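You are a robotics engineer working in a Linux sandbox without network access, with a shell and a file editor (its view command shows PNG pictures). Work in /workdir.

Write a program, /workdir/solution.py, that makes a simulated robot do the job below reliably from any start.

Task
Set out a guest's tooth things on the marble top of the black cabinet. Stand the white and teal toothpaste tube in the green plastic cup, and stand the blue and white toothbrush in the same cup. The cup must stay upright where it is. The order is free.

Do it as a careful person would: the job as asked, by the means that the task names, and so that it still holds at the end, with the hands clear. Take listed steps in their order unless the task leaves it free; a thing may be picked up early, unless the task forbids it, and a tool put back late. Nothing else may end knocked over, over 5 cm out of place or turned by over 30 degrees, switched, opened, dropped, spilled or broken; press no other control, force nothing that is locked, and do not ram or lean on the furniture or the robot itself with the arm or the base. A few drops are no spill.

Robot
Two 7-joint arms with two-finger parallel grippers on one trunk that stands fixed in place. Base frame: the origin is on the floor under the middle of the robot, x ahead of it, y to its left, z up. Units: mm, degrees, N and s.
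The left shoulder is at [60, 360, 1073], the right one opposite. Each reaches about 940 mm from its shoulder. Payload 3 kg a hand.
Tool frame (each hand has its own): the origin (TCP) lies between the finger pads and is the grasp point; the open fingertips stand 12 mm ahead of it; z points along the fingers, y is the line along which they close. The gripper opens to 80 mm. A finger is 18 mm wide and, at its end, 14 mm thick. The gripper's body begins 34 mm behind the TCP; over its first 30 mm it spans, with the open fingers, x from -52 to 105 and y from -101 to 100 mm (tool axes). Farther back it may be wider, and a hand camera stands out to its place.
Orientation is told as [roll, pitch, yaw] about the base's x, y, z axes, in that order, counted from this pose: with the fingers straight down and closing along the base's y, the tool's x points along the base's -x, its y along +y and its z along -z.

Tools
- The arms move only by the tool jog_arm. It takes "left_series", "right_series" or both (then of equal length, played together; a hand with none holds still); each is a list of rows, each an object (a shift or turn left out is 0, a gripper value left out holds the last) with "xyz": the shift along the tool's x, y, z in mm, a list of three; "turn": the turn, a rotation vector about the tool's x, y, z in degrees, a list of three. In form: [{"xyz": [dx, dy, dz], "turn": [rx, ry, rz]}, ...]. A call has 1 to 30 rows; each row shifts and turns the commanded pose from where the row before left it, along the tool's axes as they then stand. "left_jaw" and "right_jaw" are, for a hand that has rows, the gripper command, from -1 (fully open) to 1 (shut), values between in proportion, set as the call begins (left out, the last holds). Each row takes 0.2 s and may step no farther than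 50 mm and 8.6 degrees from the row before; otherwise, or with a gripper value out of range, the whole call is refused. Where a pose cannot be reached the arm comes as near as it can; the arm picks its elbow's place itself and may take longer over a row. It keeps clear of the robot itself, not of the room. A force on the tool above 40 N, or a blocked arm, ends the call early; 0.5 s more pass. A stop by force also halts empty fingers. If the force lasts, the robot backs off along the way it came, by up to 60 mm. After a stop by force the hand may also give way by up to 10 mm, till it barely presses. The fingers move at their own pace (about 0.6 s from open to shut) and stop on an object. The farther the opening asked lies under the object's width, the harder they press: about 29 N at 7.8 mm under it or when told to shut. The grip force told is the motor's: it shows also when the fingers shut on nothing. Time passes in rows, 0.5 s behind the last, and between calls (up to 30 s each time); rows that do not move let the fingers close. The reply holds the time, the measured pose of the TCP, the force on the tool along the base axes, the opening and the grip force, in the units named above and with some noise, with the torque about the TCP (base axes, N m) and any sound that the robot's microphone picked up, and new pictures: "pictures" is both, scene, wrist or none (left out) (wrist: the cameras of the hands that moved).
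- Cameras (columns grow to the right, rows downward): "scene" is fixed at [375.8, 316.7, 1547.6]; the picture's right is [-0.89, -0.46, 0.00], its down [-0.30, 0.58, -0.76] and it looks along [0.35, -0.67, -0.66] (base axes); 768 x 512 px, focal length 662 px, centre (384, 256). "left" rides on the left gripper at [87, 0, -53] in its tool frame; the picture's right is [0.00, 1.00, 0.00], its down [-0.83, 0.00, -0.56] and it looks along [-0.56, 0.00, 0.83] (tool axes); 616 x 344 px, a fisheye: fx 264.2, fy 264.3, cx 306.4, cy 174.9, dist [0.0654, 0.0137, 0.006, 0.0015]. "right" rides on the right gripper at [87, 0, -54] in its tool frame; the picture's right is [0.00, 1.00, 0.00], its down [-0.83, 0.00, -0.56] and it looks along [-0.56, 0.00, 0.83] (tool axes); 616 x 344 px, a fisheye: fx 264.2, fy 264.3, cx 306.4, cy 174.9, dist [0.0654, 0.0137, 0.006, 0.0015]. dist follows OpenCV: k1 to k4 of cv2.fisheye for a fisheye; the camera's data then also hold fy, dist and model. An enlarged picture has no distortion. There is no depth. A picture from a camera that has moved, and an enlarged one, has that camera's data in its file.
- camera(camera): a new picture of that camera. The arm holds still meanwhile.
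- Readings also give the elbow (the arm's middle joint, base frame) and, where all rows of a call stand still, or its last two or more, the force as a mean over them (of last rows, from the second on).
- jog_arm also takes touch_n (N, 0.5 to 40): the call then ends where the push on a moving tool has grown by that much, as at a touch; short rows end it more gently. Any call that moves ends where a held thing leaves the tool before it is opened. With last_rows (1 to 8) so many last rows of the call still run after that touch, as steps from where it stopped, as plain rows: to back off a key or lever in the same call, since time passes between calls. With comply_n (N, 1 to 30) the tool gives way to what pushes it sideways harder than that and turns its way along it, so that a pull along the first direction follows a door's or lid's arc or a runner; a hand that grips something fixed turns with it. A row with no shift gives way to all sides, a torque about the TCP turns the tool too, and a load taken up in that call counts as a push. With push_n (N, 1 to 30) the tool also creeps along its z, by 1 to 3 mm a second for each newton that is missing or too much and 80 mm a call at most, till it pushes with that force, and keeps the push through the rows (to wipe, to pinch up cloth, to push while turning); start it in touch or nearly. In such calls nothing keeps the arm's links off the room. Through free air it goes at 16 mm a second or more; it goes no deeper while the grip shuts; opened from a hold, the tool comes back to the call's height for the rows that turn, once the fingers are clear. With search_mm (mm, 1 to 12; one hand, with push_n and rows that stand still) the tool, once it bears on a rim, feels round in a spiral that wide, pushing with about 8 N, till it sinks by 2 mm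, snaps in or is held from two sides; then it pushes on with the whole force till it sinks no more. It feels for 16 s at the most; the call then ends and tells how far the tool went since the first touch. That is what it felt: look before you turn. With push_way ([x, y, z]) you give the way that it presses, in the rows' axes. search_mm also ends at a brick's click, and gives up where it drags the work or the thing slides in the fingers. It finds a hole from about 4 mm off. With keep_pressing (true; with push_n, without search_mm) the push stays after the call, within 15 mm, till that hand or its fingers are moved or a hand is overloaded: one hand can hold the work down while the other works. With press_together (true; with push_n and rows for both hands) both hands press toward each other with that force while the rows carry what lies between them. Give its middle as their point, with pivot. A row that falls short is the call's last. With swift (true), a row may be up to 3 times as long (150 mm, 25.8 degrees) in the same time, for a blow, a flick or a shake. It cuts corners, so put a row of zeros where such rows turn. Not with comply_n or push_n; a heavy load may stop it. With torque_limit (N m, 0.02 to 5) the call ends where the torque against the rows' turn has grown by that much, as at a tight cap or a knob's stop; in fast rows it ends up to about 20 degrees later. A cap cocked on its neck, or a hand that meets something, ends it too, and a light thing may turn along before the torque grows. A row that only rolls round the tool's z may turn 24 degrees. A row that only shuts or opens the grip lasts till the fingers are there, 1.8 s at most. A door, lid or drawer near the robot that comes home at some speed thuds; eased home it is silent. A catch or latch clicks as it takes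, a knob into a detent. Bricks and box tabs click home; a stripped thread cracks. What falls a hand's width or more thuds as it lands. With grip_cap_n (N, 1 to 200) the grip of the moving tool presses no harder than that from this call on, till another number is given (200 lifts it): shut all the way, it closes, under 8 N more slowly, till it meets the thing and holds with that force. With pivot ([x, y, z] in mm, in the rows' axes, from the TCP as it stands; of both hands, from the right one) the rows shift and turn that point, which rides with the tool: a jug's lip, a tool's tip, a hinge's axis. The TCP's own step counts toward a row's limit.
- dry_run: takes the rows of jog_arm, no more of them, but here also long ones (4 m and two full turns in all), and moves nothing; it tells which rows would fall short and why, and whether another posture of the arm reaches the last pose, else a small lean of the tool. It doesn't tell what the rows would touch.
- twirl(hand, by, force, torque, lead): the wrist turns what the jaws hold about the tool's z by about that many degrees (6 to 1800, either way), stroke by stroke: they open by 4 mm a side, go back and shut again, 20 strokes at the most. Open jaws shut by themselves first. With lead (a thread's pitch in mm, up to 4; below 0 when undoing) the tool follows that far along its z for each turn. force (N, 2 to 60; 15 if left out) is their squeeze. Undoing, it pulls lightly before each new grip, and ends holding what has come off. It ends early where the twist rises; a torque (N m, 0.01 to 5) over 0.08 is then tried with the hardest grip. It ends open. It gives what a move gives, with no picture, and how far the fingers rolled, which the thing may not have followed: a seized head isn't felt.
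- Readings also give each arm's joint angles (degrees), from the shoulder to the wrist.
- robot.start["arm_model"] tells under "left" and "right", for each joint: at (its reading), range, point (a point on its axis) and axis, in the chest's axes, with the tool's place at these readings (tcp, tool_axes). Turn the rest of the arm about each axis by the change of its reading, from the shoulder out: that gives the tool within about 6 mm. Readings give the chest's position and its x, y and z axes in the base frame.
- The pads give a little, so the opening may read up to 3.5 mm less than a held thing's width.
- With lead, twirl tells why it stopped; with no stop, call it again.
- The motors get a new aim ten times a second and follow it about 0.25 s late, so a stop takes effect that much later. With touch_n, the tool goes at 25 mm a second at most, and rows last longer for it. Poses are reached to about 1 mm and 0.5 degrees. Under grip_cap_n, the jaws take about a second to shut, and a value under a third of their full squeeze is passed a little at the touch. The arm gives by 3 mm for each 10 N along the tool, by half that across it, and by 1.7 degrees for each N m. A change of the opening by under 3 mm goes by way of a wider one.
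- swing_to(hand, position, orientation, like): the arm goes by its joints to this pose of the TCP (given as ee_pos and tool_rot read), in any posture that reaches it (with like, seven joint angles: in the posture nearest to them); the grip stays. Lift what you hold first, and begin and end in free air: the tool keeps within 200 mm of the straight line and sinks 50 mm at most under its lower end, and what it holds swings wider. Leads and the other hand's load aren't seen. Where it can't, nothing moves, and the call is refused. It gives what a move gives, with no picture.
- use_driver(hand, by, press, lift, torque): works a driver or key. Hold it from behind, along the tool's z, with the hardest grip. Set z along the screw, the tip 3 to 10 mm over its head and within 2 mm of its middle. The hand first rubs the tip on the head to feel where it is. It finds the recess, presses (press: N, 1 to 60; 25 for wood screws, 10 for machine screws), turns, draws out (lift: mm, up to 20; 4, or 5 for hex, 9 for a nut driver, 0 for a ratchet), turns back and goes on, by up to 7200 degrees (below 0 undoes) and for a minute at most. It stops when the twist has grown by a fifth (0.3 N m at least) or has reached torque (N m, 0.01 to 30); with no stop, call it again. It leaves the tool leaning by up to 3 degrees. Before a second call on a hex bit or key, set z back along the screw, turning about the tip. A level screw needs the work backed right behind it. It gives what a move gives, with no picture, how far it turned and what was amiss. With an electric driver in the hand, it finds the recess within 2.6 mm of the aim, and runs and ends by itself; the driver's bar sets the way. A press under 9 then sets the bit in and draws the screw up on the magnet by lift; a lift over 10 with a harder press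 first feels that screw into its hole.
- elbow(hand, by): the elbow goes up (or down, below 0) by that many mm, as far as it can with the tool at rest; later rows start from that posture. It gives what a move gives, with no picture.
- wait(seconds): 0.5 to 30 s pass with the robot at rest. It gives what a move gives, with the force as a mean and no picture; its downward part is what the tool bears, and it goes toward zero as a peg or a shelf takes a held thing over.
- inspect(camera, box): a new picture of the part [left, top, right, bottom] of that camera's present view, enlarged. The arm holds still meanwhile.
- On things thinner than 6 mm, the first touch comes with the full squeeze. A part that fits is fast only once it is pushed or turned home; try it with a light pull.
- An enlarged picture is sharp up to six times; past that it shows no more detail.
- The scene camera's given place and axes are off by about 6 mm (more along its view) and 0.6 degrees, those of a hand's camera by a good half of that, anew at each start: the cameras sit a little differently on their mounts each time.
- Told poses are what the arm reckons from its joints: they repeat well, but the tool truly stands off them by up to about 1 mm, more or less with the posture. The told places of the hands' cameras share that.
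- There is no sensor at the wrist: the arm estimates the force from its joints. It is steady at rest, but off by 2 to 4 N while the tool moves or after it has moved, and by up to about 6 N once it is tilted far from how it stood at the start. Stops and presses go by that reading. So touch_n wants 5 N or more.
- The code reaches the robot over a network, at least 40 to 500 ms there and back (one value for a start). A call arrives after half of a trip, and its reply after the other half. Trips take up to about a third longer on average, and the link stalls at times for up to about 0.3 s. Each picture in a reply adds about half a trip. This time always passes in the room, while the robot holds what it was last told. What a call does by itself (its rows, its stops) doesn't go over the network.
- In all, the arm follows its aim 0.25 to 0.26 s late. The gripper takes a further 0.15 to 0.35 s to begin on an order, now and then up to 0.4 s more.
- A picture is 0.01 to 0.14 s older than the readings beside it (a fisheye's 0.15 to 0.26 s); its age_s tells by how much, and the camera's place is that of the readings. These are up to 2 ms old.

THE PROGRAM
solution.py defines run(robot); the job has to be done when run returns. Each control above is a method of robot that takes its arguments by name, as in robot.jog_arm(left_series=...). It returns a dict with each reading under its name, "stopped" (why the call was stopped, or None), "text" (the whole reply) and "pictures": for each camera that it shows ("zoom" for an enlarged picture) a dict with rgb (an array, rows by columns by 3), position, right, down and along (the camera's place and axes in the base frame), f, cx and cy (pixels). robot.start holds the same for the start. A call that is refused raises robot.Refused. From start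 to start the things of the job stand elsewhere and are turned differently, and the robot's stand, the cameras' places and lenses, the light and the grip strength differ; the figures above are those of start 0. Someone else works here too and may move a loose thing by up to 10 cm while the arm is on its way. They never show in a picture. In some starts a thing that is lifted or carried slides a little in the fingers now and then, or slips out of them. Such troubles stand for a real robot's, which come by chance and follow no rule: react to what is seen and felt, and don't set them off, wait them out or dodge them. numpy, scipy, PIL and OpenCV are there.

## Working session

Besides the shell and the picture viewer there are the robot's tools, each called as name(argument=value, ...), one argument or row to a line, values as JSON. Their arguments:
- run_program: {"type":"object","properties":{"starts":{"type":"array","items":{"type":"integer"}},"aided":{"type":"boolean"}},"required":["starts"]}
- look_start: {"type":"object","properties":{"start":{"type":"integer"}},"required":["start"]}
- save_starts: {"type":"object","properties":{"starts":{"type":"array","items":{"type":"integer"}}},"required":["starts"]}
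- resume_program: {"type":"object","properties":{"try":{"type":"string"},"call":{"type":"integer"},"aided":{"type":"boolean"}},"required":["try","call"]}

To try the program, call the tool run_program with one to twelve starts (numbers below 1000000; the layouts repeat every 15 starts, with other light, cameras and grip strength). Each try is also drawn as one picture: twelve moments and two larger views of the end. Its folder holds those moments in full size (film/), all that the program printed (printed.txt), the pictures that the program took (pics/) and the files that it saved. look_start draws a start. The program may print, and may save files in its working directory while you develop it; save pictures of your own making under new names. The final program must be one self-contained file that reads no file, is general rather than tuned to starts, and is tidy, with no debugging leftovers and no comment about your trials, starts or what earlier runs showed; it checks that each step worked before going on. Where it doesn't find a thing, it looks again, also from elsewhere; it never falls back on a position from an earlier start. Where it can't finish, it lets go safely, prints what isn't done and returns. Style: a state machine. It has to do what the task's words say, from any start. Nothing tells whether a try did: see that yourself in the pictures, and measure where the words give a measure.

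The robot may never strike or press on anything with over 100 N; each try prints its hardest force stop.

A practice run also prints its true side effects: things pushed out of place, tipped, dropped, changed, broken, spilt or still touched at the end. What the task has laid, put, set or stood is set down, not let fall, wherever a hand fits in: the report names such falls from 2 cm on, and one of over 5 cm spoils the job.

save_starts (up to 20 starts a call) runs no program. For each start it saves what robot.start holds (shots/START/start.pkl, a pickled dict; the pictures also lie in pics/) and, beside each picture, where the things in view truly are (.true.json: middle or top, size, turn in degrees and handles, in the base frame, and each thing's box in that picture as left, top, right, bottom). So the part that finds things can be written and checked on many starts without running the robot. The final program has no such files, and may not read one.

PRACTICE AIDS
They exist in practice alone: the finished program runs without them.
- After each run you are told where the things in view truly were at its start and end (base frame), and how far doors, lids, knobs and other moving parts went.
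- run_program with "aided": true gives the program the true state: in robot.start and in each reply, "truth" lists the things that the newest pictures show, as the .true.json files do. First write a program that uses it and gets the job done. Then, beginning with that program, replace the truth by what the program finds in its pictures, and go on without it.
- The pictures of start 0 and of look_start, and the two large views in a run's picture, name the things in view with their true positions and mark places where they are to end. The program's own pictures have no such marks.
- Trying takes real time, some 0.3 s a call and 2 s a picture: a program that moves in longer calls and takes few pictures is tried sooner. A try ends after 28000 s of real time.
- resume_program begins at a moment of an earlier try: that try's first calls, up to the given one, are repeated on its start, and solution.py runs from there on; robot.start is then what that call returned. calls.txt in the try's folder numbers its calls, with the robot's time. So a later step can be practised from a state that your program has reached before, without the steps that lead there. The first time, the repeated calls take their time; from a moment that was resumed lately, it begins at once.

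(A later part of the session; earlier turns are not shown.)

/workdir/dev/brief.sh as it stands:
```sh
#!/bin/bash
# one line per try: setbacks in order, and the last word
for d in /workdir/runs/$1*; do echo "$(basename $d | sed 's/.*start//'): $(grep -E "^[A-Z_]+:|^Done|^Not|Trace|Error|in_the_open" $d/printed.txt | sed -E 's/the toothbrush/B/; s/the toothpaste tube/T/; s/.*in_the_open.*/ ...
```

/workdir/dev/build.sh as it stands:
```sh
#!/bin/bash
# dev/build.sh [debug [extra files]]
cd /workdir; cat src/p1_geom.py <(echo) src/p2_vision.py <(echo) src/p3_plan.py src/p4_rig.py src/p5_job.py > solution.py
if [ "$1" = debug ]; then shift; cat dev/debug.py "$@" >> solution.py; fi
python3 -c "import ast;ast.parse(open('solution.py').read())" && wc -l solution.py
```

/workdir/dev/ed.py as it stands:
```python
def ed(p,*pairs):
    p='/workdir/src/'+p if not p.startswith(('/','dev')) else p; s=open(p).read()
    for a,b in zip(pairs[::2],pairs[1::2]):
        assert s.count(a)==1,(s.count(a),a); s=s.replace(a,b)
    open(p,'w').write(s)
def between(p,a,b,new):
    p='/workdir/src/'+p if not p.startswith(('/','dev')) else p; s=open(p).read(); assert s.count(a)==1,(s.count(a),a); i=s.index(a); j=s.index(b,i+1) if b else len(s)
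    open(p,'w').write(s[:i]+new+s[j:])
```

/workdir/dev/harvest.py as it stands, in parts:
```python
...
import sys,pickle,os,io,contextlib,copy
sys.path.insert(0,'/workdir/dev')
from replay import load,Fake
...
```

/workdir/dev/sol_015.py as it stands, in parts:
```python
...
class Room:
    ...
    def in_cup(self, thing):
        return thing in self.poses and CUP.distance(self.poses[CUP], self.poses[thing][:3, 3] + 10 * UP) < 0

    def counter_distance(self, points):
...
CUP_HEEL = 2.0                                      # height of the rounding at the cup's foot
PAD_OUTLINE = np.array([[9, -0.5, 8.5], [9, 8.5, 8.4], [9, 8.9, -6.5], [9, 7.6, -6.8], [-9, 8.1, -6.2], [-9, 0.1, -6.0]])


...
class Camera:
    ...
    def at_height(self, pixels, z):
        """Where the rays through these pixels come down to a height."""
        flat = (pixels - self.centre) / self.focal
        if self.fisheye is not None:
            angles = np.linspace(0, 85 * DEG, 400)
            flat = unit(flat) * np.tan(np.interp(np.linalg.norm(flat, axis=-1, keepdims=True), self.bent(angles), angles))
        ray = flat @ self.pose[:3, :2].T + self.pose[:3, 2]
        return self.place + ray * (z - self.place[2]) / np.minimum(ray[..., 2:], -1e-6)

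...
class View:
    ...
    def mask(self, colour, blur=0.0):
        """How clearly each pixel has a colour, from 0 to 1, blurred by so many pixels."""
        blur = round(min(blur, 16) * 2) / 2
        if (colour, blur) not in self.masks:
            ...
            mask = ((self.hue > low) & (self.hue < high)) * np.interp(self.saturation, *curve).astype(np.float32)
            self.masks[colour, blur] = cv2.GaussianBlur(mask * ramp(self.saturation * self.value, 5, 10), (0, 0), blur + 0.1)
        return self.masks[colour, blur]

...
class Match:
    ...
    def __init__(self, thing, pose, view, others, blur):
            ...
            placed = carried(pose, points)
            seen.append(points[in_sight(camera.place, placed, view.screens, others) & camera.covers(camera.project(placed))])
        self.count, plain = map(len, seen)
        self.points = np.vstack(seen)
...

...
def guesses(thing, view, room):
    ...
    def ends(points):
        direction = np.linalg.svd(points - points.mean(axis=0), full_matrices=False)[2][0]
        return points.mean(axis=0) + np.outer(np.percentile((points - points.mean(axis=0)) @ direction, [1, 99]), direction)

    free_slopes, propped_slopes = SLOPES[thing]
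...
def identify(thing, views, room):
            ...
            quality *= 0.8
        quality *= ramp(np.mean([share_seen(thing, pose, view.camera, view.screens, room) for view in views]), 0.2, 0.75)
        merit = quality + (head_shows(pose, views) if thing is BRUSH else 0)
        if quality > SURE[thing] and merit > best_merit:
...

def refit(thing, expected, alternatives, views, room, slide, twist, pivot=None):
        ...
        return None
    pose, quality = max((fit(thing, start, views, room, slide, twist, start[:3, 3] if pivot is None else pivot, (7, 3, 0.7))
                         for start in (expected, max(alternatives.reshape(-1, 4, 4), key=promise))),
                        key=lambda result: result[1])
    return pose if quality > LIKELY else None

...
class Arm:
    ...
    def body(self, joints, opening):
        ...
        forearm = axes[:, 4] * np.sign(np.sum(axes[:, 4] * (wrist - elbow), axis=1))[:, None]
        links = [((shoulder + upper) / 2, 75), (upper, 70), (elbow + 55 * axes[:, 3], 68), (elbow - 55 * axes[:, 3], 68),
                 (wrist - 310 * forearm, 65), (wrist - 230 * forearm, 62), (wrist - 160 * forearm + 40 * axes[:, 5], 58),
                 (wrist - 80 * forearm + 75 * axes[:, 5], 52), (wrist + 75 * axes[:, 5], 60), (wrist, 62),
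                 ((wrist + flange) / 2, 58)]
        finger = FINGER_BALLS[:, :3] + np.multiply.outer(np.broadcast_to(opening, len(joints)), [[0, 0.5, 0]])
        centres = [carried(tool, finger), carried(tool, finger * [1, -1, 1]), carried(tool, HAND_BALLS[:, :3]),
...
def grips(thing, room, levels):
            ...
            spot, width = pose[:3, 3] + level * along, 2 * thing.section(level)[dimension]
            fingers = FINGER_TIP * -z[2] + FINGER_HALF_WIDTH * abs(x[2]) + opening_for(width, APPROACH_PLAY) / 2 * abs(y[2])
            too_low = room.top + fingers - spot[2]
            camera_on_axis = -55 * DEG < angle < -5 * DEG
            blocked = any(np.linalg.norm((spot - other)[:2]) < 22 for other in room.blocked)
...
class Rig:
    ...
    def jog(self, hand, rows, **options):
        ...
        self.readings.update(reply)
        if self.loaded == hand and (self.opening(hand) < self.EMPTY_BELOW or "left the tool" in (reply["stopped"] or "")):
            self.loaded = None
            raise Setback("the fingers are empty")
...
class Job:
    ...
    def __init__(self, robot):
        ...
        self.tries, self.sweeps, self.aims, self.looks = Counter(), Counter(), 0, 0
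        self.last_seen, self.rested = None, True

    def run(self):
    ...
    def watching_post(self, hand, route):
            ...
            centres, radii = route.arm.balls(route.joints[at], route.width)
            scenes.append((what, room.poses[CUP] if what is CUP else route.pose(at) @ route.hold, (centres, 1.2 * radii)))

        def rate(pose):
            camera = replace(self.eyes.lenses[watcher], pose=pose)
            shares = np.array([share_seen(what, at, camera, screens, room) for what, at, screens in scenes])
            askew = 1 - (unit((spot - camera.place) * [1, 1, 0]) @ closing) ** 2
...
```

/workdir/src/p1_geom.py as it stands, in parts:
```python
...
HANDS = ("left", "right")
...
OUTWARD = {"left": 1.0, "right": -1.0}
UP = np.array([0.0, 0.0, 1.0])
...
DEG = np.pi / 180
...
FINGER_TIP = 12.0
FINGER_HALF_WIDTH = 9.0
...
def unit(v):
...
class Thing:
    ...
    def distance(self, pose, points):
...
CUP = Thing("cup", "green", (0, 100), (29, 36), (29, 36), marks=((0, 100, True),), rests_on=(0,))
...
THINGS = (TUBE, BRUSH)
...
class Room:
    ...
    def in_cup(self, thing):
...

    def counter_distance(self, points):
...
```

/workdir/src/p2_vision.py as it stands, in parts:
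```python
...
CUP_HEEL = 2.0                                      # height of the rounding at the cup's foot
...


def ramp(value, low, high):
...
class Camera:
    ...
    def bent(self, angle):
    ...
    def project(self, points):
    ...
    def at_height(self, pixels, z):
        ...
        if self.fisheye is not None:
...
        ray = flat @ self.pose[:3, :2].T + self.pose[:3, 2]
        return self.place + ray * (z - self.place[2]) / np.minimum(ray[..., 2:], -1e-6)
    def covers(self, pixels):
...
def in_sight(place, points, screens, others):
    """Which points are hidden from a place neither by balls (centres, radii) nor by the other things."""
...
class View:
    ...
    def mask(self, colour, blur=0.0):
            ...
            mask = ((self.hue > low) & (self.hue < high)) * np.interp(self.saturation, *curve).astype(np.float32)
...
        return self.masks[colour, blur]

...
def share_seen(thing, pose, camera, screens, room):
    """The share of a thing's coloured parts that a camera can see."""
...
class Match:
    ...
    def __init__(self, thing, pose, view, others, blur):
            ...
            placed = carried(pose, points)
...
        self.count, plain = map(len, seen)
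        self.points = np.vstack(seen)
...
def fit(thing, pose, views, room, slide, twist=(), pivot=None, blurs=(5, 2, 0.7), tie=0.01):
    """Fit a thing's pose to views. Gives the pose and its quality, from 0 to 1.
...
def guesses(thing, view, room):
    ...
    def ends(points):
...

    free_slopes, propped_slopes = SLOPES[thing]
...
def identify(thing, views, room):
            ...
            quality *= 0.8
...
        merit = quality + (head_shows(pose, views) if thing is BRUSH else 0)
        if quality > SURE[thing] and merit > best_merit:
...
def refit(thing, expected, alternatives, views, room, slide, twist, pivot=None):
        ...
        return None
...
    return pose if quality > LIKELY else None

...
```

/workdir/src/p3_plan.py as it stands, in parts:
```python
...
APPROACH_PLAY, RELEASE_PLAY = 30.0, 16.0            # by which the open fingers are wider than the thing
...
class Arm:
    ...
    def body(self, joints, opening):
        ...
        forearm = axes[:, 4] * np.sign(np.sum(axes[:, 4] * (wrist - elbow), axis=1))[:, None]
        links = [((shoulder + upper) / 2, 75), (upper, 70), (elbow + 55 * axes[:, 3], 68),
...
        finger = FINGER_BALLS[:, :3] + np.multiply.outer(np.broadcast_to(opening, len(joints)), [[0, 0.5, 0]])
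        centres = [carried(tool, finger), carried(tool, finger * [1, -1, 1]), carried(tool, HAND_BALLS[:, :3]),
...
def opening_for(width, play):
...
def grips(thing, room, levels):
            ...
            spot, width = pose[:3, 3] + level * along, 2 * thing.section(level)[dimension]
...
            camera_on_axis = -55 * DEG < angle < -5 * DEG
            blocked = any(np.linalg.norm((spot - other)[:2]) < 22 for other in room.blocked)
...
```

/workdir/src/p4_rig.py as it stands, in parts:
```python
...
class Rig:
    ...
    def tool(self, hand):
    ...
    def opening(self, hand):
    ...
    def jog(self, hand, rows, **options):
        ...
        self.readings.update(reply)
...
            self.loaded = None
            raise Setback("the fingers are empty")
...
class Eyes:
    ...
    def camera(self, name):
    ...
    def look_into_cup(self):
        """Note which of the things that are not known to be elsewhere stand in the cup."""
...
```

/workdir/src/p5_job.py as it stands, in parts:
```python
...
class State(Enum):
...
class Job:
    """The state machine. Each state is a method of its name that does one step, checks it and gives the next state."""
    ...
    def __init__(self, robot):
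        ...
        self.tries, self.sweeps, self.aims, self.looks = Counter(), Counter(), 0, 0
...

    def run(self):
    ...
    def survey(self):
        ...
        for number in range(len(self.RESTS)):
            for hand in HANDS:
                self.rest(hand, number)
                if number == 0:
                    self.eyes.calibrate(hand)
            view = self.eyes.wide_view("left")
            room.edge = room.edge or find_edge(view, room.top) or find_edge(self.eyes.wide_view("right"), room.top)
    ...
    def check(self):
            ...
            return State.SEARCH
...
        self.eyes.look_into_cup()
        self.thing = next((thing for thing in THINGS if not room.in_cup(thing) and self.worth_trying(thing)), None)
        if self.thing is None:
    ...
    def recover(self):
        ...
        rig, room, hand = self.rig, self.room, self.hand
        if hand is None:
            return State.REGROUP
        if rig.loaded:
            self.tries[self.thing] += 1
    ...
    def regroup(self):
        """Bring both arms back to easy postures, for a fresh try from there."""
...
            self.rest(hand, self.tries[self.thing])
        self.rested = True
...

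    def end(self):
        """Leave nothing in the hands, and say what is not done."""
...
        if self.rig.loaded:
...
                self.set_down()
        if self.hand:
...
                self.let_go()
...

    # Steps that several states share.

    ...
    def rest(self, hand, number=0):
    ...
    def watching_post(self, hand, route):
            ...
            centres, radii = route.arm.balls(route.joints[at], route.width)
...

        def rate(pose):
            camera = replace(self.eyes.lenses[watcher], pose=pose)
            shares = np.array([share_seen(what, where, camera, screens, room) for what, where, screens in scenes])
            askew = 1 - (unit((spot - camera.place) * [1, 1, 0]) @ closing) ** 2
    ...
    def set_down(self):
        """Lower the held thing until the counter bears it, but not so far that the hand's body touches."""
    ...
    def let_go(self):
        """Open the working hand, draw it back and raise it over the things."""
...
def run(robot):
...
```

```bash
cd /workdir && python3 - <<'EOF'
import sys; sys.path.insert(0,'/workdir/dev')
from ed import *
ed('p2_vision.py',
'''PAD_OUTLINE = np.array([[9, -0.5, 8.5], [9, 8.5, 8.4], [9, 8.9, -6.5], [9, 7.6, -6.8], [-9, 8.1, -6.2], [-9, 0.1, -6.0]])
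''','''PAD_OUTLINE = np.array([[9, -0.5, 8.5], [9, 8.5, 8.4], [9, 8.9, -6.5], [9, 7.6, -6.8], [-9, 8.1, -6.2], [-9, 0.1, -6]])
''',
'''            angles = np.linspace(0, 85 * DEG, 400)
            flat = unit(flat) * np.tan(np.interp(np.linalg.norm(flat, axis=-1, keepdims=True), self.bent(angles), angles))
''','''            radius, angles = np.linalg.norm(flat, axis=-1, keepdims=True), np.linspace(0, 85 * DEG, 400)
            flat = unit(flat) * np.tan(np.interp(radius, self.bent(angles), angles))
''',
'''            self.masks[colour, blur] = cv2.GaussianBlur(mask * ramp(self.saturation * self.value, 5, 10), (0, 0), blur + 0.1)
''','''            mask *= ramp(self.saturation * self.value, 5, 10)
            self.masks[colour, blur] = cv2.GaussianBlur(mask, (0, 0), blur + 0.1)
''',
'''            seen.append(points[in_sight(camera.place, placed, view.screens, others) & camera.covers(camera.project(placed))])
''','''            in_picture = camera.covers(camera.project(placed))
            seen.append(points[in_picture & in_sight(camera.place, placed, view.screens, others)])
''',
'''        direction = np.linalg.svd(points - points.mean(axis=0), full_matrices=False)[2][0]
        return points.mean(axis=0) + np.outer(np.percentile((points - points.mean(axis=0)) @ direction, [1, 99]), direction)
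''','''        middle = points.mean(axis=0)
        direction = np.linalg.svd(points - middle, full_matrices=False)[2][0]
        return middle + np.outer(np.percentile((points - middle) @ direction, [1, 99]), direction)
''',
'''        quality *= ramp(np.mean([share_seen(thing, pose, view.camera, view.screens, room) for view in views]), 0.2, 0.75)
''','''        seen = np.mean([share_seen(thing, pose, view.camera, view.screens, room) for view in views])
        quality *= ramp(seen, 0.2, 0.75)
''',
'''    pose, quality = max((fit(thing, start, views, room, slide, twist, start[:3, 3] if pivot is None else pivot, (7, 3, 0.7))
                         for start in (expected, max(alternatives.reshape(-1, 4, 4), key=promise))),
                        key=lambda result: result[1])
''','''    fits = [fit(thing, start, views, room, slide, twist, start[:3, 3] if pivot is None else pivot, blurs=(7, 3, 0.7))
            for start in (expected, max(alternatives.reshape(-1, 4, 4), key=promise))]
    pose, quality = max(fits, key=lambda result: result[1])
''')
ed('p3_plan.py',
'''        links = [((shoulder + upper) / 2, 75), (upper, 70), (elbow + 55 * axes[:, 3], 68), (elbow - 55 * axes[:, 3], 68),
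                 (wrist - 310 * forearm, 65), (wrist - 230 * forearm, 62), (wrist - 160 * forearm + 40 * axes[:, 5], 58),
                 (wrist - 80 * forearm + 75 * axes[:, 5], 52), (wrist + 75 * axes[:, 5], 60), (wrist, 62),
                 ((wrist + flange) / 2, 58)]
''','''        links = [((shoulder + upper) / 2, 75), (upper, 70), (elbow + 55 * axes[:, 3], 68),
                 (elbow - 55 * axes[:, 3], 68), (wrist - 310 * forearm, 65), (wrist - 230 * forearm, 62),
                 (wrist - 160 * forearm + 40 * axes[:, 5], 58), (wrist - 80 * forearm + 75 * axes[:, 5], 52),
                 (wrist + 75 * axes[:, 5], 60), (wrist, 62), ((wrist + flange) / 2, 58)]
''',
'''            fingers = FINGER_TIP * -z[2] + FINGER_HALF_WIDTH * abs(x[2]) + opening_for(width, APPROACH_PLAY) / 2 * abs(y[2])
            too_low = room.top + fingers - spot[2]
''','''            fingertip = [FINGER_HALF_WIDTH, opening_for(width, APPROACH_PLAY) / 2, FINGER_TIP]
            too_low = room.top + np.abs([x[2], y[2], z[2]]) @ fingertip - spot[2]
''')
ed('p4_rig.py',
'''        if self.loaded == hand and (self.opening(hand) < self.EMPTY_BELOW or "left the tool" in (reply["stopped"] or "")):
''','''        empty = self.opening(hand) < self.EMPTY_BELOW or "left the tool" in (reply["stopped"] or "")
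        if empty and self.loaded == hand:
''')
ed('p5_job.py',
'''            scenes.append((what, room.poses[CUP] if what is CUP else route.pose(at) @ route.hold, (centres, 1.2 * radii)))
''','''            where = room.poses[CUP] if what is CUP else route.pose(at) @ route.hold
            scenes.append((what, where, (centres, 1.2 * radii)))
''',
'share_seen(what, at, camera, screens, room) for what, at, screens in scenes','share_seen(what, where, camera, screens, room) for what, where, screens in scenes',
'''        if hand is None:
            return State.SEARCH
''','''        if hand is None:
            return State.REGROUP
''',
'''        for hand in HANDS:
            self.rest(hand, self.tries[self.thing])
        self.rested = True
        return State.LOCATE
''','''        for hand in sorted(HANDS, key=lambda each: OUTWARD[each] * self.rig.tool(each)[1, 3]):
            self.rest(hand, self.tries[self.thing])
        self.rested = True
        return State.CHECK if CUP in self.room.poses else State.SEARCH
''',
'''        self.last_seen, self.rested = None, True
''','''        self.last_seen, self.cup_home, self.rested = None, None, True
''',
'''        self.eyes.look_into_cup()
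''','''        if self.cup_home is None:
            self.cup_home = room.poses[CUP][:3, 3]
        self.eyes.look_into_cup()
''')
between('p5_job.py','''        if self.rig.loaded:
            with suppress(Setback):''','    # Steps that several','''        room, troubles = self.room, (Setback, self.rig.robot.Refused)
        if self.rig.loaded:
            with suppress(*troubles):
                self.set_down()
        if self.hand:
            with suppress(*troubles):
                self.let_go()
        undone = [f"the {thing.name} is not seen in the cup" for thing in THINGS if not room.in_cup(thing)]
        if CUP not in room.poses:
            undone.append("no upright cup is to be seen")
        elif self.cup_home is not None and np.linalg.norm(room.poses[CUP][:3, 3] - self.cup_home) > 30:
            undone.append("the cup no longer stands where it stood")
        print(f"Not done: {'; '.join(undone)}." if undone else "Done: the tube and the brush stand in the cup.")

''')
ed('p1_geom.py','''        return thing in self.poses and CUP.distance(self.poses[CUP], self.poses[thing][:3, 3] + 10 * UP) < 0
''','''        known = thing in self.poses and CUP in self.poses
        return known and CUP.distance(self.poses[CUP], self.poses[thing][:3, 3] + 10 * UP) < 0
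''')
EOF
cat > dev/x_regroup.py <<'EOF'


def _main(robot):
    plan, done = Job.plan, set()
    def my_plan(self):
        if self.thing not in done:
            done.add(self.thing); print('INJECT: regroup'); return State.REGROUP
        return plan(self)
    Job.plan = my_plan
    Job(robot).run()
EOF
dev/build.sh; awk 'length>120' solution.py; dev/build.sh debug dev/x_regroup.py
```

```text
1524 solution.py
1596 solution.py
```

run_program(
  starts=[238,241,243,244,249,252],
  aided=true,
)

```text
start 238: the program ran to its end; ended at 184 s after 129 calls; force stops 0; side effects: none; picture: runs/016_start238/film.png
truly, at the start (base frame, mm): toothpaste tube middle [711.0, -350.0, 942.0], turned 64.0 degrees; beaker top [561.0, -194.0, 864.0], turned -169.0 degrees; toothbrush middle [730.0, -55.0, 868.0], turned -174.0 degrees; plastic cup middle [561.0, -194.0, 910.0], turned -169.0 degrees
truly, at the end (base frame, mm): toothpaste tube middle [562.0, -200.0, 946.0], turned 0.0 degrees; beaker top [561.0, -194.0, 864.0], turned -169.0 degrees; toothbrush middle [558.0, -162.0, 958.0], turned 112.0 degrees; plastic cup middle [561.0, -194.0, 910.0], turned -169.0 degrees
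truly, parts that move: soap dispenser pump slides from 0 (shut) to 13 (open) mm: -0 at the start, -0 to -0 on the way, -0 at the end; top right drawer slides from 0 (shut) to 420 (open) mm: 0 at the start, 0 to 0 on the way, 0 at the end; right cupboard door turns from 0 (shut) to 105 (open) degrees: 0 at the start, 0 to 0 on the way, 0 at the end

start 241: the program ran to its end; ended at 232 s after 173 calls; force stops 0; side effects: none; picture: runs/016_start241/film.png
truly, at the start (base frame, mm): toothpaste tube middle [685.0, -358.0, 942.0], turned -134.0 degrees; beaker top [586.0, -26.0, 864.0], turned 152.0 degrees; toothbrush middle [687.0, 388.0, 868.0], turned 99.0 degrees; plastic cup middle [586.0, -26.0, 910.0], turned 152.0 degrees; sponge middle [870.0, -170.0, 876.0]; squeegee middle [920.0, 250.0, 872.0], turned -90.0 degrees
truly, at the end (base frame, mm): toothpaste tube middle [588.0, -31.0, 946.0], turned -180.0 degrees; beaker top [586.0, -26.0, 864.0], turned 152.0 degrees; toothbrush middle [588.0, -4.0, 959.0], turned 179.0 degrees; plastic cup middle [586.0, -26.0, 910.0], turned 152.0 degrees; sponge middle [870.0, -170.0, 876.0]
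truly, parts that move: soap dispenser pump slides from 0 (shut) to 13 (open) mm: -0 at the start, -0 to -0 on the way, -0 at the end; top right drawer slides from 0 (shut) to 420 (open) mm: 0 at the start, 0 to 0 on the way, 0 at the end; top left drawer slides from 0 (shut) to 420 (open) mm: -0 at the start, -0 to -0 on the way, -0 at the end; middle left drawer slides from 0 (shut) to 420 (open) mm: 0 at the start, 0 to 0 on the way, 0 at the end

start 243: the program ran to its end; ended at 176 s after 130 calls; force stops 0; side effects: none; picture: runs/016_start243/film.png
truly, at the start (base frame, mm): toothpaste tube middle [634.0, -92.0, 942.0], turned -14.0 degrees; beaker top [575.0, 130.0, 864.0], turned -150.0 degrees; toothbrush middle [711.0, 567.0, 868.0], turned -107.0 degrees; plastic cup middle [575.0, 130.0, 910.0], turned -150.0 degrees; sponge middle [870.0, -270.0, 876.0]
truly, at the end (base frame, mm): toothpaste tube middle [576.0, 125.0, 946.0], turned 0.0 degrees; beaker top [575.0, 130.0, 864.0], turned -150.0 degrees; toothbrush middle [577.0, 146.0, 959.0], turned -99.0 degrees; plastic cup middle [575.0, 130.0, 910.0], turned -150.0 degrees
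truly, parts that move: top left drawer slides from 0 (shut) to 420 (open) mm: -0 at the start, -0 to -0 on the way, -0 at the end; middle left drawer slides from 0 (shut) to 420 (open) mm: 0 at the start, 0 to 0 on the way, 0 at the end

start 244: the program ran to its end; ended at 216 s after 157 calls; force stops 0; side effects: none; picture: runs/016_start244/film.png
truly, at the start (base frame, mm): toothpaste tube middle [756.0, -291.0, 942.0], turned 14.0 degrees; beaker top [698.0, 183.0, 864.0], turned -153.0 degrees; toothbrush middle [756.0, 504.0, 868.0], turned -101.0 degrees; plastic cup middle [698.0, 183.0, 910.0], turned -153.0 degrees; sponge middle [920.0, -220.0, 876.0]
truly, at the end (base frame, mm): toothpaste tube middle [701.0, 179.0, 946.0], turned 30.0 degrees; beaker top [698.0, 183.0, 864.0], turned -153.0 degrees; toothbrush middle [688.0, 199.0, 959.0], turned -55.0 degrees; plastic cup middle [698.0, 183.0, 910.0], turned -153.0 degrees; sponge middle [920.0, -220.0, 876.0]
truly, parts that move: soap dispenser pump slides from 0 (shut) to 13 (open) mm: -0 at the start, -0 to -0 on the way, -0 at the end; top right drawer slides from 0 (shut) to 420 (open) mm: 0 at the start, 0 to 0 on the way, 0 at the end; top left drawer slides from 0 (shut) to 420 (open) mm: -0 at the start, -0 to -0 on the way, -0 at the end; middle left drawer slides from 0 (shut) to 420 (open) mm: 0 at the start, 0 to 0 on the way, 0 at the end

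start 249: the program ran to its end; ended at 244 s after 153 calls; force stops 0; side effects: none; picture: runs/016_start249/film.png
truly, at the start (base frame, mm): toothpaste tube middle [858.0, -428.0, 942.0], turned -12.0 degrees; beaker top [642.0, -97.0, 864.0], turned -123.0 degrees; toothbrush middle [721.0, 263.0, 868.0], turned -153.0 degrees; plastic cup middle [642.0, -97.0, 910.0], turned -123.0 degrees
truly, at the end (base frame, mm): toothpaste tube middle [643.0, -104.0, 946.0], turned 0.0 degrees; beaker top [642.0, -97.0, 864.0], turned -123.0 degrees; toothbrush middle [643.0, -79.0, 959.0], turned -46.0 degrees; plastic cup middle [642.0, -97.0, 910.0], turned -123.0 degrees
truly, parts that move: soap dispenser pump slides from 0 (shut) to 13 (open) mm: -0 at the start, -0 to -0 on the way, -0 at the end; top right drawer slides from 0 (shut) to 420 (open) mm: 0 at the start, 0 to 0 on the way, 0 at the end; top left drawer slides from 0 (shut) to 420 (open) mm: -0 at the start, -0 to -0 on the way, -0 at the end

start 252: the program ran to its end; ended at 188 s after 127 calls; force stops 0; side effects: none; picture: runs/016_start252/film.png
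truly, at the start (base frame, mm): toothpaste tube middle [617.0, -345.0, 942.0], turned -177.0 degrees; beaker top [523.0, 147.0, 864.0], turned 144.0 degrees; toothbrush middle [654.0, 358.0, 868.0], turned -38.0 degrees; plastic cup middle [523.0, 147.0, 910.0], turned 144.0 degrees; sponge middle [820.0, -270.0, 876.0]
truly, at the end (base frame, mm): toothpaste tube middle [525.0, 143.0, 946.0], turned -180.0 degrees; toothbrush middle [524.0, 169.0, 959.0], turned -27.0 degrees; plastic cup middle [523.0, 147.0, 910.0], turned 144.0 degrees
truly, parts that move: soap dispenser pump slides from 0 (shut) to 13 (open) mm: -0 at the start, -0 to -0 on the way, -0 at the end; top right drawer slides from 0 (shut) to 420 (open) mm: 0 at the start, 0 to 0 on the way, 0 at the end; top left drawer slides from 0 (shut) to 420 (open) mm: -0 at the start, -0 to -0 on the way, -0 at the end; middle left drawer slides from 0 (shut) to 420 (open) mm: 0 at the start, 0 to 0 on the way, 0 at the end
```

```bash
cd /workdir && dev/brief.sh 016 && dev/build.sh && cp solution.py dev/final_017.py && md5sum solution.py && grep -nE "truth|pickle|open\(['\"]|DEBUG|trial[^s]|start [0-9]|import (os|sys|time)" solution.py
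```

```text
238: INJECT: regroup|INJECT: regroup|Done|
241: INJECT: regroup|INJECT: regroup|CARRY: empty|Done|
243: INJECT: regroup|INJECT: regroup|Done|
244: INJECT: regroup|open|INJECT: regroup|Done|
249: INJECT: regroup|PLAN: no free way to T|INJECT: regroup|APPROACH: B moved|Done|
252: INJECT: regroup|INJECT: regroup|Done|
1524 solution.py
7737299013e68943ee646bae6b1904fa  solution.py
```

run_program(
  starts=[1000,1001,1002,1003,1004,1005,1006,1007,1008,1009,1010,1011],
)

```text
start 1000: the program ran to its end; ended at 160 s after 121 calls; force stops 0; side effects: none; picture: runs/017_start1000/film.png
truly, at the start (base frame, mm): toothpaste tube middle [625.0, -250.0, 942.0], turned -124.0 degrees; beaker top [722.0, -154.0, 864.0], turned -22.0 degrees; toothbrush middle [558.0, 30.0, 868.0], turned -115.0 degrees; plastic cup middle [722.0, -154.0, 910.0], turned -22.0 degrees; squeegee middle [870.0, 150.0, 872.0], turned -90.0 degrees; sponge middle [820.0, -270.0, 876.0]
truly, at the end (base frame, mm): toothpaste tube middle [724.0, -159.0, 946.0], turned 180.0 degrees; beaker top [722.0, -154.0, 864.0], turned -22.0 degrees; toothbrush middle [722.0, -137.0, 959.0], turned -79.0 degrees; plastic cup middle [722.0, -154.0, 910.0], turned -22.0 degrees; sponge middle [820.0, -270.0, 876.0]; bud vase middle [980.0, -250.0, 935.0], turned -90.0 degrees; glass spray trigger middle [1079.0, 40.0, 1085.0], turned to -0.0 degrees (shut 0.0, open 20.0); bathroom spray trigger middle [1087.0, -106.0, 1085.0], turned to -0.0 degrees (shut 0.0, open 20.0); squeegee middle [870.0, 150.0, 872.0], turned -90.0 degrees
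truly, parts that move: glass spray trigger turns from 0 (shut) to 20 (open) degrees: -0 at the start, -0 to -0 on the way, -0 at the end; bathroom spray trigger turns from 0 (shut) to 20 (open) degrees: -0 at the start, -0 to -0 on the way, -0 at the end; soap dispenser pump slides from 0 (shut) to 13 (open) mm: -0 at the start, -0 to -0 on the way, -0 at the end; top right drawer slides from 0 (shut) to 420 (open) mm: 0 at the start, 0 to 0 on the way, 0 at the end; left cupboard door turns from 0 (shut) to 105 (open) degrees: 0 at the start, 0 to 0 on the way, 0 at the end; right cupboard door turns from 0 (shut) to 105 (open) degrees: 0 at the start, 0 to 0 on the way, 0 at the end
GRIP: the toothbrush is not between the fingers
Done: the tube and the brush stand in the cup.

start 1001: the program ran to its end; ended at 128 s after 99 calls; force stops 0; side effects: none; picture: runs/017_start1001/film.png
truly, at the start (base frame, mm): toothpaste tube middle [849.0, -358.0, 942.0], turned -5.0 degrees; beaker top [719.0, -241.0, 864.0], turned 123.0 degrees; toothbrush middle [665.0, 362.0, 868.0], turned -53.0 degrees
truly, at the end (base frame, mm): toothpaste tube middle [718.0, -246.0, 946.0], turned 0.0 degrees; beaker top [719.0, -241.0, 864.0], turned 123.0 degrees; toothbrush middle [719.0, -220.0, 959.0], turned -75.0 degrees; plastic cup middle [719.0, -241.0, 910.0], turned 123.0 degrees; sponge middle [870.0, -220.0, 876.0]; soap dispenser pump middle [1050.0, -420.0, 1018.0], slid to -0.0 (shut 0.0, open 13.0)
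truly, parts that move: soap dispenser pump slides from 0 (shut) to 13 (open) mm: -0 at the start, -0 to -0 on the way, -0 at the end; top right drawer slides from 0 (shut) to 420 (open) mm: 0 at the start, 0 to 0 on the way, 0 at the end; glass spray trigger turns from 0 (shut) to 20 (open) degrees: -0 at the start, -0 to -0 on the way, -0 at the end; bathroom spray trigger turns from 0 (shut) to 20 (open) degrees: -0 at the start, -0 to -0 on the way, -0 at the end; top left drawer slides from 0 (shut) to 420 (open) mm: -0 at the start, -0 to -0 on the way, -0 at the end; middle left drawer slides from 0 (shut) to 420 (open) mm: 0 at the start, 0 to 0 on the way, 0 at the end
Done: the tube and the brush stand in the cup.

start 1002: the program ran to its end; ended at 144 s after 102 calls; force stops 0; side effects: none; picture: runs/017_start1002/film.png
truly, at the start (base frame, mm): toothpaste tube middle [617.0, -345.0, 942.0], turned -177.0 degrees; beaker top [523.0, 147.0, 864.0], turned 144.0 degrees; toothbrush middle [654.0, 358.0, 868.0], turned -38.0 degrees; plastic cup middle [523.0, 147.0, 910.0], turned 144.0 degrees; sponge middle [820.0, -270.0, 876.0]
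truly, at the end (base frame, mm): toothpaste tube middle [525.0, 140.0, 946.0], turned 180.0 degrees; toothbrush middle [519.0, 159.0, 959.0], turned -103.0 degrees; plastic cup middle [523.0, 147.0, 910.0], turned 144.0 degrees
truly, parts that move: soap dispenser pump slides from 0 (shut) to 13 (open) mm: -0 at the start, -0 to -0 on the way, -0 at the end; top right drawer slides from 0 (shut) to 420 (open) mm: 0 at the start, 0 to 0 on the way, 0 at the end; top left drawer slides from 0 (shut) to 420 (open) mm: -0 at the start, -0 to -0 on the way, -0 at the end; middle left drawer slides from 0 (shut) to 420 (open) mm: 0 at the start, 0 to 0 on the way, 0 at the end
Done: the tube and the brush stand in the cup.

start 1003: the program ran to its end; ended at 176 s after 120 calls; force stops 0; side effects: none; picture: runs/017_start1003/film.png
truly, at the start (base frame, mm): toothpaste tube middle [711.0, -350.0, 942.0], turned 64.0 degrees; beaker top [561.0, -194.0, 864.0], turned -169.0 degrees; toothbrush middle [730.0, -55.0, 868.0], turned -174.0 degrees; plastic cup middle [561.0, -194.0, 910.0], turned -169.0 degrees
truly, at the end (base frame, mm): toothpaste tube middle [563.0, -201.0, 946.0], turned 0.0 degrees; beaker top [561.0, -194.0, 864.0], turned -169.0 degrees; toothbrush middle [561.0, -182.0, 959.0], turned -89.0 degrees; plastic cup middle [561.0, -194.0, 910.0], turned -169.0 degrees
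truly, parts that move: soap dispenser pump slides from 0 (shut) to 13 (open) mm: -0 at the start, -0 to -0 on the way, -0 at the end; top right drawer slides from 0 (shut) to 420 (open) mm: 0 at the start, 0 to 0 on the way, 0 at the end; right cupboard door turns from 0 (shut) to 105 (open) degrees: 0 at the start, 0 to 0 on the way, 0 at the end; glass spray trigger turns from 0 (shut) to 20 (open) degrees: -0 at the start, -0 to -0 on the way, -0 at the end
GRIP: the toothbrush is not between the fingers
Done: the tube and the brush stand in the cup.

start 1004: the program ran to its end; ended at 133 s after 104 calls; force stops 0; side effects: none; picture: runs/017_start1004/film.png
truly, at the start (base frame, mm): toothpaste tube middle [672.0, -113.0, 942.0], turned -36.0 degrees; beaker top [688.0, 56.0, 864.0], turned -146.0 degrees; toothbrush middle [712.0, 409.0, 868.0], turned -76.0 degrees; plastic cup middle [688.0, 56.0, 910.0], turned -146.0 degrees; sponge middle [920.0, -220.0, 876.0]
truly, at the end (base frame, mm): toothpaste tube middle [689.0, 50.0, 946.0], turned 0.0 degrees; beaker top [688.0, 56.0, 864.0], turned -146.0 degrees; toothbrush middle [688.0, 75.0, 959.0], turned -74.0 degrees; plastic cup middle [688.0, 56.0, 910.0], turned -146.0 degrees; sponge middle [920.0, -220.0, 876.0]
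truly, parts that move: top left drawer slides from 0 (shut) to 420 (open) mm: -0 at the start, -0 to -0 on the way, -0 at the end; middle left drawer slides from 0 (shut) to 420 (open) mm: 0 at the start, 0 to 0 on the way, 0 at the end
Done: the tube and the brush stand in the cup.

start 1005: the program ran to its end; ended at 275 s after 162 calls; force stops 0; side effects: none; picture: runs/017_start1005/film.png
truly, at the start (base frame, mm): toothpaste tube middle [788.0, -465.0, 942.0], turned 84.0 degrees; beaker top [706.0, -224.0, 864.0], turned -86.0 degrees; toothbrush middle [716.0, -82.0, 868.0], turned -140.0 degrees; plastic cup middle [706.0, -224.0, 910.0], turned -86.0 degrees
truly, at the end (base frame, mm): toothpaste tube middle [706.0, -230.0, 946.0], turned -180.0 degrees; beaker top [706.0, -224.0, 864.0], turned -86.0 degrees; toothbrush middle [730.0, -214.0, 954.0], turned -26.0 degrees; plastic cup middle [706.0, -224.0, 910.0], turned -86.0 degrees; sponge middle [870.0, -270.0, 876.0]
truly, parts that move: soap dispenser pump slides from 0 (shut) to 13 (open) mm: -0 at the start, -0 to -0 on the way, -0 at the end; top right drawer slides from 0 (shut) to 420 (open) mm: 0 at the start, 0 to 0 on the way, 0 at the end; top left drawer slides from 0 (shut) to 420 (open) mm: -0 at the start, -0 to -0 on the way, -0 at the end; left cupboard door turns from 0 (shut) to 105 (open) degrees: 0 at the start, 0 to 0 on the way, 0 at the end; bathroom spray trigger turns from 0 (shut) to 20 (open) degrees: -0 at the start, -0 to -0 on the way, -0 at the end; glass spray trigger turns from 0 (shut) to 20 (open) degrees: -0 at the start, -0 to -0 on the way, -0 at the end
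APPROACH: the toothbrush is no longer where it was
PLAN: no free way to the toothbrush
Done: the tube and the brush stand in the cup.

start 1006: the program ran to its end; ended at 420 s after 357 calls; force stops 0; side effects: none; picture: runs/017_start1006/film.png
truly, at the start (base frame, mm): toothpaste tube middle [685.0, -358.0, 942.0], turned -134.0 degrees; beaker top [586.0, -26.0, 864.0], turned 152.0 degrees; toothbrush middle [687.0, 388.0, 868.0], turned 99.0 degrees; plastic cup middle [586.0, -26.0, 910.0], turned 152.0 degrees; sponge middle [870.0, -170.0, 876.0]
truly, at the end (base frame, mm): toothpaste tube middle [587.0, -34.0, 946.0], turned -180.0 degrees; toothbrush middle [586.0, 6.0, 957.0], turned 85.0 degrees; plastic cup middle [586.0, -26.0, 910.0], turned 152.0 degrees
truly, parts that move: soap dispenser pump slides from 0 (shut) to 13 (open) mm: -0 at the start, -0 to -0 on the way, -0 at the end; top right drawer slides from 0 (shut) to 420 (open) mm: 0 at the start, 0 to 0 on the way, 0 at the end; glass spray trigger turns from 0 (shut) to 20 (open) degrees: -0 at the start, -0 to -0 on the way, -0 at the end; top left drawer slides from 0 (shut) to 420 (open) mm: -0 at the start, -0 to -0 on the way, -0 at the end; middle left drawer slides from 0 (shut) to 420 (open) mm: 0 at the start, 0 to 0 on the way, 0 at the end; left cupboard door turns from 0 (shut) to 105 (open) degrees: 0 at the start, 0 to 0 on the way, 0 at the end
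CARRY: the fingers are empty
CARRY: the fingers are empty
CARRY: the fingers are empty
CARRY: the fingers are empty
CARRY: the fingers are empty
Done: the tube and the brush stand in the cup.

start 1007: the program ran to its end; ended at 249 s after 172 calls; force stops 0; side effects: none; picture: runs/017_start1007/film.png
truly, at the start (base frame, mm): toothpaste tube middle [652.0, -104.0, 942.0], turned -56.0 degrees; beaker top [833.0, -47.0, 864.0], turned 18.0 degrees; toothbrush middle [656.0, 461.0, 868.0], turned 78.0 degrees; plastic cup middle [833.0, -47.0, 910.0], turned 18.0 degrees
truly, at the end (base frame, mm): toothpaste tube middle [832.0, -57.0, 946.0], turned -15.0 degrees; beaker top [833.0, -49.0, 864.0], turned 18.0 degrees; toothbrush middle [858.0, -48.0, 955.0], turned -46.0 degrees; plastic cup middle [833.0, -49.0, 910.0], turned 18.0 degrees; sponge middle [920.0, -220.0, 876.0]; bud vase middle [1080.0, -200.0, 935.0], turned -90.0 degrees; squeegee middle [970.0, 200.0, 872.0], turned -90.0 degrees; bathroom spray trigger middle [1187.0, -56.0, 1085.0], turned to -0.0 degrees (shut 0.0, open 20.0); glass spray trigger middle [1179.0, 90.0, 1085.0], turned to -0.0 degrees (shut 0.0, open 20.0)
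truly, parts that move: soap dispenser pump slides from 0 (shut) to 13 (open) mm: -0 at the start, -0 to -0 on the way, -0 at the end; bathroom spray trigger turns from 0 (shut) to 20 (open) degrees: -0 at the start, -0 to -0 on the way, -0 at the end; glass spray trigger turns from 0 (shut) to 20 (open) degrees: -0 at the start, -0 to -0 on the way, -0 at the end; top left drawer slides from 0 (shut) to 420 (open) mm: -0 at the start, -0 to -0 on the way, -0 at the end; middle left drawer slides from 0 (shut) to 420 (open) mm: 0 at the start, 0 to 0 on the way, 0 at the end
CARRY: the fingers are empty
AIM: the toothbrush does not go into the cup as it is held
Done: the tube and the brush stand in the cup.

start 1008: the program ran to its end; ended at 165 s after 102 calls; force stops 0; side effects: none; picture: runs/017_start1008/film.png
truly, at the start (base frame, mm): toothpaste tube middle [634.0, -92.0, 942.0], turned -14.0 degrees; beaker top [575.0, 130.0, 864.0], turned -150.0 degrees; toothbrush middle [711.0, 567.0, 868.0], turned -107.0 degrees; plastic cup middle [575.0, 130.0, 910.0], turned -150.0 degrees
truly, at the end (base frame, mm): toothpaste tube middle [575.0, 123.0, 946.0], turned 0.0 degrees; beaker top [575.0, 130.0, 864.0], turned -150.0 degrees; toothbrush middle [598.0, 143.0, 952.0], turned -14.0 degrees; plastic cup middle [575.0, 130.0, 910.0], turned -150.0 degrees
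truly, parts that move: top left drawer slides from 0 (shut) to 420 (open) mm: -0 at the start, -0 to -0 on the way, -0 at the end; middle left drawer slides from 0 (shut) to 420 (open) mm: 0 at the start, 0 to 0 on the way, 0 at the end
Done: the tube and the brush stand in the cup.

start 1009: the program ran to its end; ended at 167 s after 117 calls; force stops 0; side effects: none; picture: runs/017_start1009/film.png
truly, at the start (base frame, mm): toothpaste tube middle [756.0, -291.0, 942.0], turned 14.0 degrees; beaker top [698.0, 183.0, 864.0], turned -153.0 degrees; toothbrush middle [756.0, 504.0, 868.0], turned -101.0 degrees; plastic cup middle [698.0, 183.0, 910.0], turned -153.0 degrees
truly, at the end (base frame, mm): toothpaste tube middle [703.0, 177.0, 946.0], turned 30.0 degrees; beaker top [698.0, 183.0, 864.0], turned -153.0 degrees; toothbrush middle [691.0, 191.0, 959.0], turned -66.0 degrees; plastic cup middle [698.0, 183.0, 910.0], turned -153.0 degrees
truly, parts that move: soap dispenser pump slides from 0 (shut) to 13 (open) mm: -0 at the start, -0 to -0 on the way, -0 at the end; top right drawer slides from 0 (shut) to 420 (open) mm: 0 at the start, 0 to 0 on the way, 0 at the end; top left drawer slides from 0 (shut) to 420 (open) mm: -0 at the start, -0 to -0 on the way, -0 at the end; middle left drawer slides from 0 (shut) to 420 (open) mm: 0 at the start, 0 to 0 on the way, 0 at the end
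APPROACH: the toothbrush is no longer where it was
Done: the tube and the brush stand in the cup.

start 1010: the program ran to its end; ended at 132 s after 101 calls; force stops 0; side effects: none; picture: runs/017_start1010/film.png
truly, at the start (base frame, mm): toothpaste tube middle [654.0, -454.0, 942.0], turned -114.0 degrees; beaker top [807.0, -55.0, 864.0], turned 14.0 degrees; toothbrush middle [684.0, 116.0, 868.0], turned 135.0 degrees; plastic cup middle [807.0, -55.0, 910.0], turned 14.0 degrees; squeegee middle [920.0, 200.0, 872.0], turned -90.0 degrees
truly, at the end (base frame, mm): toothpaste tube middle [809.0, -60.0, 946.0], turned 180.0 degrees; beaker top [807.0, -55.0, 864.0], turned 14.0 degrees; toothbrush middle [807.0, -35.0, 959.0], turned -102.0 degrees; plastic cup middle [807.0, -55.0, 910.0], turned 14.0 degrees; sponge middle [870.0, -220.0, 876.0]; bud vase middle [1030.0, -200.0, 935.0], turned -90.0 degrees; bathroom spray trigger middle [1137.0, -56.0, 1085.0], turned to -0.0 degrees (shut 0.0, open 20.0); soap dispenser pump middle [1050.0, -420.0, 1018.0], slid to -0.0 (shut 0.0, open 13.0); bathroom spray middle [1150.0, -90.0, 995.0], turned -70.0 degrees; squeegee middle [920.0, 200.0, 872.0], turned -90.0 degrees; lid middle [1160.0, -310.0, 1061.0], turned -90.0 degrees
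truly, parts that move: glass spray trigger turns from 0 (shut) to 20 (open) degrees: -0 at the start, -0 to -0 on the way, -0 at the end; bathroom spray trigger turns from 0 (shut) to 20 (open) degrees: -0 at the start, -0 to -0 on the way, -0 at the end; soap dispenser pump slides from 0 (shut) to 13 (open) mm: -0 at the start, -0 to -0 on the way, -0 at the end; top right drawer slides from 0 (shut) to 420 (open) mm: 0 at the start, 0 to 0 on the way, 0 at the end; left cupboard door turns from 0 (shut) to 105 (open) degrees: 0 at the start, 0 to 0 on the way, 0 at the end; top left drawer slides from 0 (shut) to 420 (open) mm: -0 at the start, -0 to -0 on the way, -0 at the end
Done: the tube and the brush stand in the cup.

start 1011: the program ran to its end; ended at 164 s after 124 calls; force stops 0; side effects: none; picture: runs/017_start1011/film.png
truly, at the start (base frame, mm): toothpaste tube middle [546.0, -221.0, 942.0], turned -70.0 degrees; beaker top [596.0, -77.0, 864.0], turned -86.0 degrees; toothbrush middle [677.0, 137.0, 868.0], turned 45.0 degrees; plastic cup middle [596.0, -77.0, 910.0], turned -86.0 degrees; sponge middle [820.0, -270.0, 876.0]; squeegee middle [870.0, 150.0, 872.0], turned -90.0 degrees
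truly, at the end (base frame, mm): toothpaste tube middle [596.0, -84.0, 946.0], turned 0.0 degrees; beaker top [596.0, -77.0, 864.0], turned -86.0 degrees; toothbrush middle [595.0, -66.0, 959.0], turned -97.0 degrees; plastic cup middle [596.0, -77.0, 910.0], turned -86.0 degrees; sponge middle [820.0, -270.0, 876.0]
truly, parts that move: top left drawer slides from 0 (shut) to 420 (open) mm: -0 at the start, -0 to -0 on the way, -0 at the end
GRIP: the toothbrush is not between the fingers
Done: the tube and the brush stand in the cup.
```

```bash
cd /workdir; ls runs/017_start1000/film runs/017_start1000; python3 - <<'EOF'
import cv2,glob,numpy as np
T=[]
for d in sorted(glob.glob('/workdir/runs/017_*')):
    F=sorted(glob.glob(d+'/pics/*.png'),key=lambda f:int(f.split('/')[-1].split('_')[0]))
    im=cv2.resize(cv2.imread(F[-2]),(300,300),interpolation=cv2.INTER_AREA)[::-1,::-1].copy(); cv2.putText(im,d[-4:],(4,16),0,.6,(0,0,255),2); T.append(im)
cv2.imwrite('/workdir/dev/v.png',np.vstack([np.hstack(T[i:i+4]) for i in (0,4,8)]))
EOF
```

```text
runs/017_start1000:
calls.txt
film
film.png
pics
printed.txt
solution.py

runs/017_start1000/film:
00_0s.png
01_7s.png
02_21s.png
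03_42s.png
04_56s.png
05_68s.png
06_81s.png
07_93s.png
08_108s.png
09_130s.png
10_148s.png
11_160s.png
```

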